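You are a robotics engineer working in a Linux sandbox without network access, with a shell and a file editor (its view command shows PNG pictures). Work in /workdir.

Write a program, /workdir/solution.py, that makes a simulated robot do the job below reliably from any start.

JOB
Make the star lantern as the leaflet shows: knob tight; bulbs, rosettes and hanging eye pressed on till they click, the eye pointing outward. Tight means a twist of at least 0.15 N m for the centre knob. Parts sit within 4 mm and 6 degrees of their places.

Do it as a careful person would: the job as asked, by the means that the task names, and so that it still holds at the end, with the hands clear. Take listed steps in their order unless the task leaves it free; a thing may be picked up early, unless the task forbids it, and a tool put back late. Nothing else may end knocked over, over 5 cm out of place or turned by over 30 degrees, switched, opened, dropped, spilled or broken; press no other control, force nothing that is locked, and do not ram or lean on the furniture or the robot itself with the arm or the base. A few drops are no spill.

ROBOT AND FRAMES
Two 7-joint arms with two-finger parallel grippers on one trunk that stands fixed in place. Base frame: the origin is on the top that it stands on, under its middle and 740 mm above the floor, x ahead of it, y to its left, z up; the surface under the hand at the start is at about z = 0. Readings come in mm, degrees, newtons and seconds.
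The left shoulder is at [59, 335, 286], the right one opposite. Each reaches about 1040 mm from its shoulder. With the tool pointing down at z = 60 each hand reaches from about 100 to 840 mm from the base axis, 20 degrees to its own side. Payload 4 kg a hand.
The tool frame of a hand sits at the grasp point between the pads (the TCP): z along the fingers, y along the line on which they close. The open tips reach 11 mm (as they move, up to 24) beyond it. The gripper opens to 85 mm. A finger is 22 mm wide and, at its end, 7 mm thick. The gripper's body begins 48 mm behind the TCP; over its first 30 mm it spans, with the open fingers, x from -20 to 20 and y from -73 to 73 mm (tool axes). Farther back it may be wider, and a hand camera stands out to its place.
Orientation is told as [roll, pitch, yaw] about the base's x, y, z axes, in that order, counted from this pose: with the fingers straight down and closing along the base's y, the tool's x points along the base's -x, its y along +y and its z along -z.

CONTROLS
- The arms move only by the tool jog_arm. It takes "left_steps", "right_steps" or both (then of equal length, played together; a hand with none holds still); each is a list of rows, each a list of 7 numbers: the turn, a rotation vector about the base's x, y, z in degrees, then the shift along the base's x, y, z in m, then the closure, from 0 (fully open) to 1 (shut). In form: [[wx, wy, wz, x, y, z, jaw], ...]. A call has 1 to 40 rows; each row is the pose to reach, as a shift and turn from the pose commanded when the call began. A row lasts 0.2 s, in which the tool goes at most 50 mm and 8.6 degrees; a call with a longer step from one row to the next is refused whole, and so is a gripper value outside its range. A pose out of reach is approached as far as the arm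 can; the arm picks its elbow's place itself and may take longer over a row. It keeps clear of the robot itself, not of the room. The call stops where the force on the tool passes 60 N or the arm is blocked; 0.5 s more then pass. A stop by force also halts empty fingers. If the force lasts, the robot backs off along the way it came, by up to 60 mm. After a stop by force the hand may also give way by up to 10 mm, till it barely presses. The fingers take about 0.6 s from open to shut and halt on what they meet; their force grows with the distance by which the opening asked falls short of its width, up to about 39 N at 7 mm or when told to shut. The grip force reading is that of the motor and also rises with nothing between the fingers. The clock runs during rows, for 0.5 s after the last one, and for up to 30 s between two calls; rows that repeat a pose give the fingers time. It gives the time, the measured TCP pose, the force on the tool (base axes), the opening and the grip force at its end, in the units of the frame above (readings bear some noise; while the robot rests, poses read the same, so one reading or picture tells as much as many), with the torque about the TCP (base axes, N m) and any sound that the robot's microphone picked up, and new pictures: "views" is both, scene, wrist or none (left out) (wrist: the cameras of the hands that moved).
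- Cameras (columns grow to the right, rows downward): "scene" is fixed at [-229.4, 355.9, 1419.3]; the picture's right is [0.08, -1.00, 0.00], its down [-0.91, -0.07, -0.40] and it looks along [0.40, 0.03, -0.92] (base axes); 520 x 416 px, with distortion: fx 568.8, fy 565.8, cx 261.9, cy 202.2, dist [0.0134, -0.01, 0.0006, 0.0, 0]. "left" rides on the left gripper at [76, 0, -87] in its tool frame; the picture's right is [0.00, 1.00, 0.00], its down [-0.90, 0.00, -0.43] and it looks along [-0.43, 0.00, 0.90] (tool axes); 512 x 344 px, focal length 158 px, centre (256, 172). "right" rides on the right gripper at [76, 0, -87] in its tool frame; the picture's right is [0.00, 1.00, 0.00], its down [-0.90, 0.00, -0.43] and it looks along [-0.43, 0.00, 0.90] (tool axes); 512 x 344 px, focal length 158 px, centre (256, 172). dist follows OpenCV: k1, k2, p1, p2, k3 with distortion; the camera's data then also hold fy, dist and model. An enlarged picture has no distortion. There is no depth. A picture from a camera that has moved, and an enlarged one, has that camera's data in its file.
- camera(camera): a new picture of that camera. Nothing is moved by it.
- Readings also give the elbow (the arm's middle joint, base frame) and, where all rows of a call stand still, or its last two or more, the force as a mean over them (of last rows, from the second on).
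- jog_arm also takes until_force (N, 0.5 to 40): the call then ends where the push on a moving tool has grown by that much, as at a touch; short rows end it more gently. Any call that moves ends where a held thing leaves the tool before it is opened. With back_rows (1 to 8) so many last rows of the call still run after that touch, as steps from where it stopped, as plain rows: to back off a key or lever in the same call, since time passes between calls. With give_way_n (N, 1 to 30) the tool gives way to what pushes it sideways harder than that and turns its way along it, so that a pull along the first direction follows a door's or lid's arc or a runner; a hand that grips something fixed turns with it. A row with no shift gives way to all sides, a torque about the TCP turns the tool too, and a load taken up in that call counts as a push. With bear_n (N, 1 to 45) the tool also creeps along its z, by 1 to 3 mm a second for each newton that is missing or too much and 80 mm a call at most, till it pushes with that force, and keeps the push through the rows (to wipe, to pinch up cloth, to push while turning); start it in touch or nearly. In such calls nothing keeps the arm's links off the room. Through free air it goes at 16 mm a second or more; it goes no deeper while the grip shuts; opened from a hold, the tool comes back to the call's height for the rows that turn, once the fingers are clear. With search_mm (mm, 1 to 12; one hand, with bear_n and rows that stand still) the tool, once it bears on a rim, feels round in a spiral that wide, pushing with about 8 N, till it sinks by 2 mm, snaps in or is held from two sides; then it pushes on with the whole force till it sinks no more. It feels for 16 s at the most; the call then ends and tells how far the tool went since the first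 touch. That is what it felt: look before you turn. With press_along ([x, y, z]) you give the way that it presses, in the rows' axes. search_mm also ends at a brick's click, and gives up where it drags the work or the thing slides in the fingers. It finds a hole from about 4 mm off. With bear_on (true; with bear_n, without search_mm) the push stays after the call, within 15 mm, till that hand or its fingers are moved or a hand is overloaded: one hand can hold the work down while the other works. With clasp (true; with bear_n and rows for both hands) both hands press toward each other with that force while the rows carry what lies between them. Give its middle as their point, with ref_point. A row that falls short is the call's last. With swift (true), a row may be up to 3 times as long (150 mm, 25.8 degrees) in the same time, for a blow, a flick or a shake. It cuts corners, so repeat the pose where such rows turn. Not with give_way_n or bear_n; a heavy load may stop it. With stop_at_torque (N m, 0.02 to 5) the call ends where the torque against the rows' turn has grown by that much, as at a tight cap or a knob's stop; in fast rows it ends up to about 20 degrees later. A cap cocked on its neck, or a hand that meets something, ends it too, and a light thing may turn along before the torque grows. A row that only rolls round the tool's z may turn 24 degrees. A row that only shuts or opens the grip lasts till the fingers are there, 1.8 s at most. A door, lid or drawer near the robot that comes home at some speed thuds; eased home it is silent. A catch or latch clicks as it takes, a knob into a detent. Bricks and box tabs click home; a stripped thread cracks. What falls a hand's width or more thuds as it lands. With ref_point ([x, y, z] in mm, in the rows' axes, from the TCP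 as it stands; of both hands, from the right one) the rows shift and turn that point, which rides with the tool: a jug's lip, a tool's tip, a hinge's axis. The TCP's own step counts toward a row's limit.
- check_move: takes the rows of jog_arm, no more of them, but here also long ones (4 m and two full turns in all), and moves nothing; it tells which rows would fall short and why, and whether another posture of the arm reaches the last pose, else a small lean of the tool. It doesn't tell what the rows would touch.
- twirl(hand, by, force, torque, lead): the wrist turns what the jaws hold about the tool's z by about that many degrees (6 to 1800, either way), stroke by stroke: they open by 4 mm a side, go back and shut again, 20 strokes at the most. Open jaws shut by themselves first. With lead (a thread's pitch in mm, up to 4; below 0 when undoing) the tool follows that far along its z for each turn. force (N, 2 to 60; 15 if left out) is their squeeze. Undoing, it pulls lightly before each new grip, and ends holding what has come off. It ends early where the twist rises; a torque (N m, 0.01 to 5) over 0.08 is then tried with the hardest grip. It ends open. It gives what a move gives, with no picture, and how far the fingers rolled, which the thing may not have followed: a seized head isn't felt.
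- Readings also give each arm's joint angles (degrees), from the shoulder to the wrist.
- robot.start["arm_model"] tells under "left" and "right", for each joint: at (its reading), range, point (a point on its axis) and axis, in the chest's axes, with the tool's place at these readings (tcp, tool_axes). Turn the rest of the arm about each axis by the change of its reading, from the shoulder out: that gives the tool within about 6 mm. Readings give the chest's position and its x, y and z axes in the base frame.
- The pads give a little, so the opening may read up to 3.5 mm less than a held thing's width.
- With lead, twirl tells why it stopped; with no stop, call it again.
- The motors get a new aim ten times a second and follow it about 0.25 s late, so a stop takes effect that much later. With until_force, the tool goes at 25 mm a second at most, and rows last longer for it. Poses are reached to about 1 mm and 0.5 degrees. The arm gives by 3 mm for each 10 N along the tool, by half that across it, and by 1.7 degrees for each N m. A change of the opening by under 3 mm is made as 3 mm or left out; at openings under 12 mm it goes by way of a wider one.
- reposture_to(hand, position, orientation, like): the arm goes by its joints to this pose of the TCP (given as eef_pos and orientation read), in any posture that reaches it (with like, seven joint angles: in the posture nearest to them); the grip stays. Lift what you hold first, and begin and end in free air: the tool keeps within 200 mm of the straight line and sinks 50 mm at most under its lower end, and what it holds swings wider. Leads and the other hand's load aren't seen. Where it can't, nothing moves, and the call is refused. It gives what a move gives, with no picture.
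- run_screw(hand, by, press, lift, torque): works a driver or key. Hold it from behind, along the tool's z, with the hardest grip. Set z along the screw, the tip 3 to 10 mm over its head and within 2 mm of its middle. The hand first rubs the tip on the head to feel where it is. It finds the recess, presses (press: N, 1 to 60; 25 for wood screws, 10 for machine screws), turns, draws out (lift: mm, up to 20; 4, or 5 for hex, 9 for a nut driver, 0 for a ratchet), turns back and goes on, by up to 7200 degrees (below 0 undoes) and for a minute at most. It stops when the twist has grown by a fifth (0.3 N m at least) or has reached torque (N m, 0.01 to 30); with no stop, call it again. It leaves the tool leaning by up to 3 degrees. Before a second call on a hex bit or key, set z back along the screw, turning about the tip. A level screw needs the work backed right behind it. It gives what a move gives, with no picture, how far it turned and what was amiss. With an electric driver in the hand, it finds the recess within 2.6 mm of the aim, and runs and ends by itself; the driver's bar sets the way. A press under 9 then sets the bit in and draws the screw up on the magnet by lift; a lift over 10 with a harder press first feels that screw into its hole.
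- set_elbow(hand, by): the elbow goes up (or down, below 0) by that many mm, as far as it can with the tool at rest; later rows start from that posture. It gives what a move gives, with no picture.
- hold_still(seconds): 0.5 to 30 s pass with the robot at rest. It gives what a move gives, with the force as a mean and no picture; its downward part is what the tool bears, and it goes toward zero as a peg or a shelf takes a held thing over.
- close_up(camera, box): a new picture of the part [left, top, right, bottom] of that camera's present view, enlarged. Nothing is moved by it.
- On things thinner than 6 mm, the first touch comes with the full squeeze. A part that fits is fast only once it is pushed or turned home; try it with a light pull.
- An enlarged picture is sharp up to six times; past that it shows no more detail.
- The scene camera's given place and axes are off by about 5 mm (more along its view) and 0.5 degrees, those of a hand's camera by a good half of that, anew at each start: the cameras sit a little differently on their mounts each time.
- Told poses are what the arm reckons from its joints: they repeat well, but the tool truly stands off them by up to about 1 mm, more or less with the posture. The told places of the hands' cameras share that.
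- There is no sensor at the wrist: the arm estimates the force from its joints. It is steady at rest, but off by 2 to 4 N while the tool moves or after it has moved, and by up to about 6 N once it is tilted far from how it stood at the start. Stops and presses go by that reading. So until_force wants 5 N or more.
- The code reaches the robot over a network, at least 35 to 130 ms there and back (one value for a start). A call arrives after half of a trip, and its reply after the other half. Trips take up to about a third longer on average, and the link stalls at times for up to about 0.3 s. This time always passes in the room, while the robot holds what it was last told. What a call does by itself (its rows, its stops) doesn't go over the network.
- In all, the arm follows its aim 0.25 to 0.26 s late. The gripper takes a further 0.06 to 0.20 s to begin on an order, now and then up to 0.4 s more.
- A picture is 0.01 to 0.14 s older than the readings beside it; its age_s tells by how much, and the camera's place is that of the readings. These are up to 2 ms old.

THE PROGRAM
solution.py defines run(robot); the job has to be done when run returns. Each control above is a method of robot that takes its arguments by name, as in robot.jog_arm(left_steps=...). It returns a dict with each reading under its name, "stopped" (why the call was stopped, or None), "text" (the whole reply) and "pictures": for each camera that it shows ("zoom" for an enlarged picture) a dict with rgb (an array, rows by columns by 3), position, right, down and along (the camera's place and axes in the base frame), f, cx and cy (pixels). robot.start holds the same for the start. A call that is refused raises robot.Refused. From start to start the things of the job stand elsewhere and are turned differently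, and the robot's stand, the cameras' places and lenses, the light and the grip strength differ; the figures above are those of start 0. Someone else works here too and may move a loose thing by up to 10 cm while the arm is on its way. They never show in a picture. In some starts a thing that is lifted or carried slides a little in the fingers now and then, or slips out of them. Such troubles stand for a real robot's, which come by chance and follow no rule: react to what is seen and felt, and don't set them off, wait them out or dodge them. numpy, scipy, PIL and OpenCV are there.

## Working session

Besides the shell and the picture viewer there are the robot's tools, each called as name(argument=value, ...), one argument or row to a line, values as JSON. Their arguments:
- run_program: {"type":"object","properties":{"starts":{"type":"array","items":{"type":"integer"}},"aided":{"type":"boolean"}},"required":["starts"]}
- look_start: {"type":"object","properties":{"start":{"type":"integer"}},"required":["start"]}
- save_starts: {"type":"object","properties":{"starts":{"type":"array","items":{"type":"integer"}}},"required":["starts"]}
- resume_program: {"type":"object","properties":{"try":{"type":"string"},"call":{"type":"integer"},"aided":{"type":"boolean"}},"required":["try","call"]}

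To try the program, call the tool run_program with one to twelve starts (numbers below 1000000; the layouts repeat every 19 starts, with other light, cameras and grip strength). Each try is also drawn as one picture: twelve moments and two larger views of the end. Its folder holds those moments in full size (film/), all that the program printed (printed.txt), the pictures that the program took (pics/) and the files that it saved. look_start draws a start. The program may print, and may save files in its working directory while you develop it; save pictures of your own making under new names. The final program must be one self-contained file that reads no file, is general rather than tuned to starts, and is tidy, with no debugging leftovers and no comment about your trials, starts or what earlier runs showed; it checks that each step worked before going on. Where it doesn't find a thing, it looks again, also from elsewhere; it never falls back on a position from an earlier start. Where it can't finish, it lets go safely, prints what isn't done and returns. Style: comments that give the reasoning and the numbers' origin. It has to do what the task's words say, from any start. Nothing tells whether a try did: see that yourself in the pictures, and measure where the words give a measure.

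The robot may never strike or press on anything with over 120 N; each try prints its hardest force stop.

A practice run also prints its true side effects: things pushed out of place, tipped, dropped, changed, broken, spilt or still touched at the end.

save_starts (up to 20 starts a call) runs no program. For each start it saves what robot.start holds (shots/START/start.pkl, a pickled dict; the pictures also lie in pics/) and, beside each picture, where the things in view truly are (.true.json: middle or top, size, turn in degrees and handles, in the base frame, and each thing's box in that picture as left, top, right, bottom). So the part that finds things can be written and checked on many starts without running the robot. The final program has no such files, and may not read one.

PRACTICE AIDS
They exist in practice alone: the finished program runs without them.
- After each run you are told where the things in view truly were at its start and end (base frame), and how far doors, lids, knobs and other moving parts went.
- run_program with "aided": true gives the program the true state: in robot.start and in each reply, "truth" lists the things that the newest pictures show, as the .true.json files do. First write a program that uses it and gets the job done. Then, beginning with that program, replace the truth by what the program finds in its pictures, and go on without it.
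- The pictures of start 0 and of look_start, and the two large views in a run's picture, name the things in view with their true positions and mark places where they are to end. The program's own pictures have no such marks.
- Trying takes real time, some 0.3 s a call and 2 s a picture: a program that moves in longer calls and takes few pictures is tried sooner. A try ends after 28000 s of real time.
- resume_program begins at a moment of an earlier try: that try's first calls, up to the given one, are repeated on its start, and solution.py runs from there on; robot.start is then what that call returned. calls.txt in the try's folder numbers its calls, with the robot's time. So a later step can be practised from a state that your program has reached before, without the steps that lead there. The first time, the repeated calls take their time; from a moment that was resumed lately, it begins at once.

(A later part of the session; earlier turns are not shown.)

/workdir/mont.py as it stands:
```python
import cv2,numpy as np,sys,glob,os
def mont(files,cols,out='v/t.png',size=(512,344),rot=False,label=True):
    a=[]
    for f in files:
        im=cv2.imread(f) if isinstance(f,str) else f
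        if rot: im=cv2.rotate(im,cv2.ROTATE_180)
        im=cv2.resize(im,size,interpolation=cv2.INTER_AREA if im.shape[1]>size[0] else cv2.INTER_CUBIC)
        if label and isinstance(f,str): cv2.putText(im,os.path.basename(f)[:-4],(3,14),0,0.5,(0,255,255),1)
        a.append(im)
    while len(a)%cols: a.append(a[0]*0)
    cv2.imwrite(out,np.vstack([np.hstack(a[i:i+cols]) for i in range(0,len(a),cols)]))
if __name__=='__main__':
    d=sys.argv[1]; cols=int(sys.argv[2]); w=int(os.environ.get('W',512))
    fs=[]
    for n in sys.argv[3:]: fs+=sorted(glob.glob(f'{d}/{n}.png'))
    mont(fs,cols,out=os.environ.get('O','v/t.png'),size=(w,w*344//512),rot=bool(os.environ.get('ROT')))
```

run_program(
  starts=[0,10,18,11,12,13,14,16,17],
)

```text
start 0: the program ran to its end; ended at 45 s after 24 calls; force stops 0; side effects: none; picture: runs/014_start0/film.png
truly, at the start (base frame, mm): yellow star point middle [160.0, 596.0, 11.0], turned 123.0 degrees; red star point middle [568.0, 645.0, 11.0], turned -14.0 degrees; green star point middle [462.0, 764.0, 11.0], turned -10.0 degrees; green star point middle [385.0, 603.0, 11.0], turned -57.0 degrees; red star point middle [256.0, 752.0, 11.0], turned 161.0 degrees; centre flower middle [584.0, 117.0, 7.0], turned -88.0 degrees; fairy bulb middle [110.0, 127.0, 9.0], turned 109.0 degrees; fairy bulb middle [370.0, -64.0, 9.0], turned 78.0 degrees; fairy bulb middle [510.0, 167.0, 9.0], turned 125.0 degrees; fairy bulb middle [201.0, 178.0, 9.0], turned -122.0 degrees; fairy bulb middle [619.0, -81.0, 9.0], turned 15.0 degrees; white rosette middle [663.0, -23.0, 11.0], turned 117.0 degrees; white rosette middle [702.0, 42.0, 11.0], turned -178.0 degrees; white rosette middle [149.0, -5.0, 11.0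], turned 4.0 degrees; white rosette middle [431.0, -31.0, 11.0], turned 28.0 degrees; white rosette middle [504.0, 77.0, 11.0], turned -70.0 degrees
truly, at the end (base frame, mm): yellow star point middle [160.0, 596.0, 11.0], turned 123.0 degrees; red star point middle [568.0, 645.0, 11.0], turned -14.0 degrees; green star point middle [462.0, 764.0, 11.0], turned -10.0 degrees; green star point middle [385.0, 603.0, 11.0], turned -57.0 degrees; red star point middle [256.0, 752.0, 11.0], turned 161.0 degrees; centre flower middle [584.0, 117.0, 7.0], turned -88.0 degrees; fairy bulb middle [110.0, 127.0, 9.0], turned 109.0 degrees; fairy bulb middle [370.0, -64.0, 9.0], turned 78.0 degrees; fairy bulb middle [510.0, 167.0, 9.0], turned 125.0 degrees; fairy bulb middle [201.0, 178.0, 9.0], turned -122.0 degrees; fairy bulb middle [619.0, -81.0, 9.0], turned 15.0 degrees; white rosette middle [663.0, -23.0, 11.0], turned 117.0 degrees; white rosette middle [702.0, 42.0, 11.0], turned -178.0 degrees; white rosette middle [149.0, -5.0, 11.0], turned 4.0 degrees; white rosette middle [431.0, -31.0, 11.0], turned 28.0 degrees; white rosette middle [504.0, 77.0, 11.0], turned -70.0 degrees

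start 10: the program ran to its end; ended at 46 s after 24 calls; force stops 0; side effects: none; picture: runs/014_start10/film.png
truly, at the start (base frame, mm): yellow star point middle [166.0, 175.0, 11.0], turned 89.0 degrees; red star point middle [497.0, 248.0, 11.0], turned -91.0 degrees; green star point middle [477.0, 400.0, 11.0], turned -177.0 degrees; green star point middle [383.0, 204.0, 11.0], turned -97.0 degrees; red star point middle [217.0, 326.0, 11.0], turned 7.0 degrees; centre flower middle [533.0, -256.0, 7.0], turned 92.0 degrees; fairy bulb middle [615.0, -418.0, 9.0], turned 121.0 degrees; fairy bulb middle [129.0, -405.0, 9.0], turned -91.0 degrees; fairy bulb middle [649.0, -332.0, 9.0], turned -110.0 degrees; fairy bulb middle [205.0, -195.0, 9.0], turned 88.0 degrees; fairy bulb middle [237.0, -258.0, 9.0], turned -111.0 degrees; white rosette middle [412.0, -296.0, 11.0], turned -103.0 degrees; white rosette middle [440.0, -233.0, 11.0], turned 83.0 degrees; white rosette middle [146.0, -242.0, 11.0], turned -69.0 degrees; white rosette middle [508.0, -410.0, 11.0], turned 2.0 degrees; white rosette middle [571.0, -341.0, 11.0], turned 95.0 degrees
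truly, at the end (base frame, mm): yellow star point middle [166.0, 175.0, 11.0], turned 89.0 degrees; red star point middle [497.0, 248.0, 11.0], turned -91.0 degrees; green star point middle [477.0, 400.0, 11.0], turned -177.0 degrees; green star point middle [383.0, 204.0, 11.0], turned -97.0 degrees; red star point middle [217.0, 326.0, 11.0], turned 7.0 degrees; centre flower middle [533.0, -256.0, 7.0], turned 92.0 degrees; fairy bulb middle [615.0, -418.0, 9.0], turned 121.0 degrees; fairy bulb middle [129.0, -405.0, 9.0], turned -91.0 degrees; fairy bulb middle [649.0, -332.0, 9.0], turned -110.0 degrees; fairy bulb middle [205.0, -195.0, 9.0], turned 88.0 degrees; fairy bulb middle [237.0, -258.0, 9.0], turned -111.0 degrees; white rosette middle [412.0, -296.0, 11.0], turned -103.0 degrees; white rosette middle [440.0, -233.0, 11.0], turned 83.0 degrees; white rosette middle [146.0, -242.0, 11.0], turned -69.0 degrees; white rosette middle [508.0, -410.0, 11.0], turned 2.0 degrees; white rosette middle [571.0, -341.0, 11.0], turned 95.0 degrees

start 18: the program ran to its end; ended at 43 s after 24 calls; force stops 0; side effects: none; picture: runs/014_start18/film.png
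truly, at the start (base frame, mm): yellow star point middle [148.0, 597.0, 11.0], turned 157.0 degrees; red star point middle [616.0, 619.0, 11.0], turned 95.0 degrees; green star point middle [476.0, 630.0, 11.0], turned -124.0 degrees; green star point middle [398.0, 482.0, 11.0], turned 162.0 degrees; red star point middle [316.0, 650.0, 11.0], turned -90.0 degrees; centre flower middle [642.0, -157.0, 7.0], turned 162.0 degrees; fairy bulb middle [176.0, 54.0, 9.0], turned -169.0 degrees; fairy bulb middle [452.0, -42.0, 9.0], turned -145.0 degrees; fairy bulb middle [641.0, 56.0, 9.0], turned 21.0 degrees; fairy bulb middle [474.0, -146.0, 9.0], turned 172.0 degrees; fairy bulb middle [402.0, 33.0, 9.0], turned 11.0 degrees; white rosette middle [574.0, -47.0, 11.0], turned 52.0 degrees; white rosette middle [264.0, -113.0, 11.0], turned -91.0 degrees; white rosette middle [216.0, -12.0, 11.0], turned 89.0 degrees; white rosette middle [468.0, 52.0, 11.0], turned -165.0 degrees; white rosette middle [584.0, 23.0, 11.0], turned -170.0 degrees
truly, at the end (base frame, mm): yellow star point middle [148.0, 597.0, 11.0], turned 157.0 degrees; red star point middle [616.0, 619.0, 11.0], turned 95.0 degrees; green star point middle [476.0, 630.0, 11.0], turned -124.0 degrees; green star point middle [398.0, 482.0, 11.0], turned 162.0 degrees; red star point middle [316.0, 650.0, 11.0], turned -90.0 degrees; centre flower middle [642.0, -157.0, 7.0], turned 162.0 degrees; fairy bulb middle [176.0, 54.0, 9.0], turned -169.0 degrees; fairy bulb middle [452.0, -42.0, 9.0], turned -145.0 degrees; fairy bulb middle [641.0, 56.0, 9.0], turned 21.0 degrees; fairy bulb middle [474.0, -146.0, 9.0], turned 172.0 degrees; fairy bulb middle [402.0, 33.0, 9.0], turned 11.0 degrees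; white rosette middle [574.0, -47.0, 11.0], turned 52.0 degrees; white rosette middle [264.0, -113.0, 11.0], turned -91.0 degrees; white rosette middle [216.0, -12.0, 11.0], turned 89.0 degrees; white rosette middle [468.0, 52.0, 11.0], turned -165.0 degrees; white rosette middle [584.0, 23.0, 11.0], turned -170.0 degrees

start 11: the program ran to its end; ended at 46 s after 24 calls; force stops 0; side effects: none; picture: runs/014_start11/film.png
truly, at the start (base frame, mm): yellow star point middle [257.0, 231.0, 11.0], turned 14.0 degrees; red star point middle [519.0, 199.0, 11.0], turned -86.0 degrees; green star point middle [466.0, 361.0, 11.0], turned -84.0 degrees; green star point middle [393.0, 197.0, 11.0], turned -92.0 degrees; red star point middle [250.0, 351.0, 11.0], turned -165.0 degrees; centre flower middle [568.0, -250.0, 7.0], turned -91.0 degrees; fairy bulb middle [205.0, -212.0, 9.0], turned 55.0 degrees; fairy bulb middle [648.0, -484.0, 9.0], turned -21.0 degrees; fairy bulb middle [462.0, -324.0, 9.0], turned -120.0 degrees; fairy bulb middle [605.0, -320.0, 9.0], turned -1.0 degrees; fairy bulb middle [220.0, -290.0, 9.0], turned 105.0 degrees; white rosette middle [254.0, -443.0, 11.0], turned -93.0 degrees; white rosette middle [678.0, -245.0, 11.0], turned -36.0 degrees; white rosette middle [614.0, -388.0, 11.0], turned 109.0 degrees; white rosette middle [392.0, -300.0, 11.0], turned 175.0 degrees; white rosette middle [462.0, -260.0, 11.0], turned -93.0 degrees
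truly, at the end (base frame, mm): yellow star point middle [257.0, 231.0, 11.0], turned 14.0 degrees; red star point middle [519.0, 199.0, 11.0], turned -86.0 degrees; green star point middle [466.0, 361.0, 11.0], turned -84.0 degrees; green star point middle [393.0, 197.0, 11.0], turned -92.0 degrees; red star point middle [250.0, 351.0, 11.0], turned -165.0 degrees; centre flower middle [568.0, -250.0, 7.0], turned -91.0 degrees; fairy bulb middle [205.0, -212.0, 9.0], turned 55.0 degrees; fairy bulb middle [648.0, -484.0, 9.0], turned -21.0 degrees; fairy bulb middle [462.0, -324.0, 9.0], turned -120.0 degrees; fairy bulb middle [605.0, -320.0, 9.0], turned -1.0 degrees; fairy bulb middle [220.0, -290.0, 9.0], turned 105.0 degrees; white rosette middle [254.0, -443.0, 11.0], turned -93.0 degrees; white rosette middle [678.0, -245.0, 11.0], turned -36.0 degrees; white rosette middle [614.0, -388.0, 11.0], turned 109.0 degrees; white rosette middle [392.0, -300.0, 11.0], turned 175.0 degrees; white rosette middle [462.0, -260.0, 11.0], turned -93.0 degrees

start 12: the program ran to its end; ended at 46 s after 24 calls; force stops 0; side effects: none; picture: runs/014_start12/film.png
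truly, at the start (base frame, mm): yellow star point middle [218.0, 212.0, 11.0], turned 155.0 degrees; red star point middle [635.0, 271.0, 11.0], turned -35.0 degrees; green star point middle [501.0, 366.0, 11.0], turned -84.0 degrees; green star point middle [401.0, 206.0, 11.0], turned -98.0 degrees; red star point middle [367.0, 352.0, 11.0], turned -102.0 degrees; centre flower middle [606.0, -348.0, 7.0], turned 97.0 degrees; fairy bulb middle [410.0, -324.0, 9.0], turned -58.0 degrees; fairy bulb middle [396.0, -375.0, 9.0], turned -41.0 degrees; fairy bulb middle [465.0, -331.0, 9.0], turned -24.0 degrees; fairy bulb middle [592.0, -454.0, 9.0], turned 29.0 degrees; fairy bulb middle [359.0, -245.0, 9.0], turned 65.0 degrees; white rosette middle [223.0, -249.0, 11.0], turned -70.0 degrees; white rosette middle [409.0, -431.0, 11.0], turned 169.0 degrees; white rosette middle [230.0, -408.0, 11.0], turned 156.0 degrees; white rosette middle [555.0, -236.0, 11.0], turned -30.0 degrees; white rosette middle [459.0, -261.0, 11.0], turned 76.0 degrees
truly, at the end (base frame, mm): yellow star point middle [218.0, 212.0, 11.0], turned 155.0 degrees; red star point middle [635.0, 271.0, 11.0], turned -35.0 degrees; green star point middle [501.0, 366.0, 11.0], turned -84.0 degrees; green star point middle [401.0, 206.0, 11.0], turned -98.0 degrees; red star point middle [367.0, 352.0, 11.0], turned -102.0 degrees; centre flower middle [606.0, -348.0, 7.0], turned 97.0 degrees; fairy bulb middle [410.0, -324.0, 9.0], turned -58.0 degrees; fairy bulb middle [396.0, -375.0, 9.0], turned -41.0 degrees; fairy bulb middle [465.0, -331.0, 9.0], turned -24.0 degrees; fairy bulb middle [592.0, -454.0, 9.0], turned 29.0 degrees; fairy bulb middle [359.0, -245.0, 9.0],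 turned 65.0 degrees; white rosette middle [223.0, -249.0, 11.0], turned -70.0 degrees; white rosette middle [409.0, -431.0, 11.0], turned 169.0 degrees; white rosette middle [230.0, -408.0, 11.0], turned 156.0 degrees; white rosette middle [555.0, -236.0, 11.0], turned -30.0 degrees; white rosette middle [459.0, -261.0, 11.0], turned 76.0 degrees

start 13: the program ran to its end; ended at 46 s after 24 calls; force stops 0; side effects: none; picture: runs/014_start13/film.png
truly, at the start (base frame, mm): yellow star point middle [242.0, 213.0, 11.0], turned -107.0 degrees; red star point middle [510.0, 217.0, 11.0], turned -79.0 degrees; green star point middle [504.0, 378.0, 11.0], turned -98.0 degrees; green star point middle [379.0, 199.0, 11.0], turned -82.0 degrees; red star point middle [398.0, 356.0, 11.0], turned -84.0 degrees; centre flower middle [592.0, -258.0, 7.0], turned -74.0 degrees; fairy bulb middle [194.0, -215.0, 9.0], turned 100.0 degrees; fairy bulb middle [267.0, -232.0, 9.0], turned 148.0 degrees; fairy bulb middle [260.0, -284.0, 9.0], turned 93.0 degrees; fairy bulb middle [516.0, -260.0, 9.0], turned 107.0 degrees; fairy bulb middle [258.0, -463.0, 9.0], turned 80.0 degrees; white rosette middle [409.0, -408.0, 11.0], turned 63.0 degrees; white rosette middle [557.0, -410.0, 11.0], turned -35.0 degrees; white rosette middle [736.0, -329.0, 11.0], turned 31.0 degrees; white rosette middle [392.0, -254.0, 11.0], turned -164.0 degrees; white rosette middle [395.0, -484.0, 11.0], turned -154.0 degrees
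truly, at the end (base frame, mm): yellow star point middle [242.0, 213.0, 11.0], turned -107.0 degrees; red star point middle [510.0, 217.0, 11.0], turned -79.0 degrees; green star point middle [504.0, 378.0, 11.0], turned -98.0 degrees; green star point middle [379.0, 199.0, 11.0], turned -82.0 degrees; red star point middle [398.0, 356.0, 11.0], turned -84.0 degrees; centre flower middle [592.0, -258.0, 7.0], turned -74.0 degrees; fairy bulb middle [194.0, -215.0, 9.0], turned 100.0 degrees; fairy bulb middle [267.0, -232.0, 9.0], turned 148.0 degrees; fairy bulb middle [260.0, -284.0, 9.0], turned 93.0 degrees; fairy bulb middle [516.0, -260.0, 9.0], turned 107.0 degrees; fairy bulb middle [258.0, -463.0, 9.0], turned 80.0 degrees; white rosette middle [409.0, -408.0, 11.0], turned 63.0 degrees; white rosette middle [557.0, -410.0, 11.0], turned -35.0 degrees; white rosette middle [736.0, -329.0, 11.0], turned 31.0 degrees; white rosette middle [392.0, -254.0, 11.0], turned -164.0 degrees; white rosette middle [395.0, -484.0, 11.0], turned -154.0 degrees

start 14: the program ran to its end; ended at 44 s after 24 calls; force stops 0; side effects: none; picture: runs/014_start14/film.png
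truly, at the start (base frame, mm): yellow star point middle [161.0, 205.0, 11.0], turned -81.0 degrees; red star point middle [480.0, 185.0, 11.0], turned 99.0 degrees; green star point middle [451.0, 342.0, 11.0], turned -140.0 degrees; green star point middle [295.0, 154.0, 11.0], turned -78.0 degrees; red star point middle [264.0, 300.0, 11.0], turned -93.0 degrees; centre flower middle [510.0, -359.0, 7.0], turned -80.0 degrees; fairy bulb middle [377.0, -475.0, 9.0], turned 74.0 degrees; fairy bulb middle [263.0, -268.0, 9.0], turned -179.0 degrees; fairy bulb middle [201.0, -453.0, 9.0], turned 93.0 degrees; fairy bulb middle [147.0, -296.0, 9.0], turned -69.0 degrees; fairy bulb middle [477.0, -469.0, 9.0], turned 32.0 degrees; white rosette middle [373.0, -296.0, 11.0], turned -11.0 degrees; white rosette middle [359.0, -400.0, 11.0], turned 104.0 degrees; white rosette middle [562.0, -478.0, 11.0], turned -131.0 degrees; white rosette middle [484.0, -528.0, 11.0], turned 123.0 degrees; white rosette middle [653.0, -381.0, 11.0], turned 83.0 degrees
truly, at the end (base frame, mm): yellow star point middle [161.0, 205.0, 11.0], turned -81.0 degrees; red star point middle [480.0, 185.0, 11.0], turned 99.0 degrees; green star point middle [451.0, 342.0, 11.0], turned -140.0 degrees; green star point middle [295.0, 154.0, 11.0], turned -78.0 degrees; red star point middle [264.0, 300.0, 11.0], turned -93.0 degrees; centre flower middle [510.0, -359.0, 7.0], turned -80.0 degrees; fairy bulb middle [377.0, -475.0, 9.0], turned 74.0 degrees; fairy bulb middle [263.0, -268.0, 9.0], turned -179.0 degrees; fairy bulb middle [201.0, -453.0, 9.0], turned 93.0 degrees; fairy bulb middle [147.0, -296.0, 9.0], turned -69.0 degrees; fairy bulb middle [477.0, -469.0, 9.0],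 turned 32.0 degrees; white rosette middle [373.0, -296.0, 11.0], turned -11.0 degrees; white rosette middle [359.0, -400.0, 11.0], turned 104.0 degrees; white rosette middle [562.0, -478.0, 11.0], turned -131.0 degrees; white rosette middle [484.0, -528.0, 11.0], turned 123.0 degrees; white rosette middle [653.0, -381.0, 11.0], turned 83.0 degrees

start 16: the program ran to its end; ended at 47 s after 24 calls; force stops 0; side effects: none; picture: runs/014_start16/film.png
truly, at the start (base frame, mm): yellow star point middle [274.0, 180.0, 11.0], turned -164.0 degrees; red star point middle [512.0, 206.0, 11.0], turned -88.0 degrees; green star point middle [628.0, 347.0, 11.0], turned -102.0 degrees; green star point middle [413.0, 207.0, 11.0], turned -93.0 degrees; red star point middle [404.0, 366.0, 11.0], turned -141.0 degrees; centre flower middle [450.0, -257.0, 7.0], turned -122.0 degrees; fairy bulb middle [149.0, -149.0, 9.0], turned 4.0 degrees; fairy bulb middle [235.0, -252.0, 9.0], turned -58.0 degrees; fairy bulb middle [560.0, -339.0, 9.0], turned -99.0 degrees; fairy bulb middle [527.0, -464.0, 9.0], turned 141.0 degrees; fairy bulb middle [418.0, -343.0, 9.0], turned 71.0 degrees; white rosette middle [537.0, -277.0, 11.0], turned -10.0 degrees; white rosette middle [416.0, -406.0, 11.0], turned 49.0 degrees; white rosette middle [153.0, -258.0, 11.0], turned 152.0 degrees; white rosette middle [193.0, -79.0, 11.0], turned -158.0 degrees; white rosette middle [583.0, -414.0, 11.0], turned -77.0 degrees
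truly, at the end (base frame, mm): yellow star point middle [274.0, 180.0, 11.0], turned -164.0 degrees; red star point middle [512.0, 206.0, 11.0], turned -88.0 degrees; green star point middle [628.0, 347.0, 11.0], turned -102.0 degrees; green star point middle [413.0, 207.0, 11.0], turned -93.0 degrees; red star point middle [404.0, 366.0, 11.0], turned -141.0 degrees; centre flower middle [450.0, -257.0, 7.0], turned -122.0 degrees; fairy bulb middle [149.0, -149.0, 9.0], turned 4.0 degrees; fairy bulb middle [235.0, -252.0, 9.0], turned -58.0 degrees; fairy bulb middle [560.0, -339.0, 9.0], turned -99.0 degrees; fairy bulb middle [527.0, -464.0, 9.0], turned 141.0 degrees; fairy bulb middle [418.0, -343.0, 9.0], turned 71.0 degrees; white rosette middle [537.0, -277.0, 11.0], turned -10.0 degrees; white rosette middle [416.0, -406.0, 11.0], turned 49.0 degrees; white rosette middle [153.0, -258.0, 11.0], turned 152.0 degrees; white rosette middle [193.0, -79.0, 11.0], turned -158.0 degrees; white rosette middle [583.0, -414.0, 11.0], turned -77.0 degrees

start 17: the program ran to its end; ended at 46 s after 24 calls; force stops 0; side effects: none; picture: runs/014_start17/film.png
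truly, at the start (base frame, mm): yellow star point middle [164.0, 185.0, 11.0], turned -157.0 degrees; red star point middle [520.0, 207.0, 11.0], turned -90.0 degrees; green star point middle [486.0, 365.0, 11.0], turned 89.0 degrees; green star point middle [363.0, 208.0, 11.0], turned -102.0 degrees; red star point middle [364.0, 364.0, 11.0], turned 42.0 degrees; centre flower middle [565.0, -275.0, 7.0], turned -90.0 degrees; fairy bulb middle [417.0, -358.0, 9.0], turned -152.0 degrees; fairy bulb middle [556.0, -412.0, 9.0], turned 99.0 degrees; fairy bulb middle [240.0, -470.0, 9.0], turned -14.0 degrees; fairy bulb middle [419.0, -307.0, 9.0], turned -153.0 degrees; fairy bulb middle [199.0, -170.0, 9.0], turned -49.0 degrees; white rosette middle [628.0, -393.0, 11.0], turned -130.0 degrees; white rosette middle [267.0, -249.0, 11.0], turned 81.0 degrees; white rosette middle [420.0, -246.0, 11.0], turned 32.0 degrees; white rosette middle [462.0, -454.0, 11.0], turned 110.0 degrees; white rosette middle [171.0, -331.0, 11.0], turned 115.0 degrees
truly, at the end (base frame, mm): yellow star point middle [164.0, 185.0, 11.0], turned -157.0 degrees; red star point middle [520.0, 207.0, 11.0], turned -90.0 degrees; green star point middle [486.0, 365.0, 11.0], turned 89.0 degrees; green star point middle [363.0, 208.0, 11.0], turned -102.0 degrees; red star point middle [364.0, 364.0, 11.0], turned 42.0 degrees; centre flower middle [565.0, -275.0, 7.0], turned -90.0 degrees; fairy bulb middle [417.0, -358.0, 9.0], turned -152.0 degrees; fairy bulb middle [556.0, -412.0, 9.0], turned 99.0 degrees; fairy bulb middle [240.0, -470.0, 9.0], turned -14.0 degrees; fairy bulb middle [419.0, -307.0, 9.0], turned -153.0 degrees; fairy bulb middle [199.0, -170.0, 9.0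], turned -49.0 degrees; white rosette middle [628.0, -393.0, 11.0], turned -130.0 degrees; white rosette middle [267.0, -249.0, 11.0], turned 81.0 degrees; white rosette middle [420.0, -246.0, 11.0], turned 32.0 degrees; white rosette middle [462.0, -454.0, 11.0], turned 110.0 degrees; white rosette middle [171.0, -331.0, 11.0], turned 115.0 degrees
```

```bash
cd /workdir && cut -c1-900 runs/014_start0/log.txt; python3 mont.py runs/014_start16 4 'l?' 'r?'
```

```text
right (55, 390, 0) [  6.4  -7.5  56.2 119.6  12.3  39.9 -11.9] [-0.09 -0.03 -0.4 ] None
left (55, 390, 0) [-31.4  -3.8  23.3 119.1   2.4  39.3  -1.4] [-0.29  0.63 -0.1 ] None
left (20, 390, 75) [ 25.   13.   32.6 102.3  19.7  67.2 -95.8] [-0.78 -0.39  0.  ] None
left (20, 390, -100) [-35.2  19.6   4.1  91.2 -23.2  82.9 124.9] [0.12 0.51 0.  ] None
left (-30, 400, 0) [ 16.4  -2.1 -12.1 117.6  -1.6  39.5   2.5] [-0.11 -0.3   0.1 ] None
left (55, 390, 0) [-25.1  -4.3  29.4 119.2   3.   39.4  -2. ] [-0.29  0.13  0.2 ] None
right (55, 390, 0) [  6.4  -7.4  56.1 119.6  12.3  40.  -11.8] [ 0.21 -0.03 -0.3 ] None
right (20, 390, 75) [ 50.5  22.4  71.3 102.3   3.5  64.  -78.1] [ 0.02 -0.21 -0.1 ] None
right (20, 390, -100) [-21.1  20.2  22.9  91.5 -28.3  85.2 129.8] [-0.38 -0.01  0.2 ] None
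right (-30, 400, 0) [ 34.5  -1.8   5.7 117.3  -0.7  39.8   1.8] [-0.31  0.2  -0.2 ] None
right (55, 390, 0) [ -9.3  -5.1  42.7 119.3   7.1  39.6  -6.8] [-0.09 -0.13  0.4 ] None
{'stopped': None, 'text': 'every row is in reach', 'every row is in reach': '', 'pictures': {}}
{'stopped': None, 'text': 'right hand would fall short: row 8, 9, 10, 11 (row 8: joint 4 at its end (1 is at the shoulder); short by 57.0 mm and 336.0 degrees; no clear posture reaches the last pose from here; it does with the tool turned by [-15.0, 0.0, 0.0] degrees about the base axes)', 'right hand would fall short': 'row 8, 9, 10, 11 (row 8: joint 4 at its end (1 is at the shoulder); short by 57.0 mm and 336.0 degrees; no clear posture reaches the last pose from here; it does with the tool turned by [-15.0, 0.0, 0.0] degrees about the base axes)', 'pictures': {}}
{'stopped': None, 'text': 'right hand would fall short: row 7, 8, 9, 10, 11, 12 (row 7: joint 4 at its end (1 is at the shoulder); short by 56.0 mm and 11.0 degrees; no clear posture reaches the last pose from here)', 'right hand would fall short': 'row 7, 8, 9, 10, 11, 12 (row 7: joint 4 at its end (1 is at the shoulder); short by 56.0 mm and 11.0 degrees; no clear posture reaches the last pose from here)', 'pictures': {}}
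{'stopped': None, 'text': "right hand would fall short: row 11, 14 (row 11: the arm would meet the robot's body; short by 55.0 mm and 24.0 degrees; another posture of the arm reaches the last pose)", 'right hand would fall short': "row 11, 14 (row 11: the arm would meet the robot's body; short by 55.0 mm and 24.0 degrees; another posture of the arm reaches the last pose)", 'pictures': {}}
{'stopped': None, 'text': 'right hand would fall short: row 11, 12, 13, 14, 15, 16, 17, 18 (row 11: joint 4 at its end (1 is at the shoulder); short by 66.0 mm and 2.0 degrees; no clear posture reaches the last pose from here)', 'right hand would fall short': 'row 11, 12, 13, 14, 15, 16, 17, 18 (row 11: joint 4 at its end (1 is at the shoulder); short by 66.0 mm and 2.0 degrees; no clear posture reaches the last pose from here)', 'pictures': {}}
```

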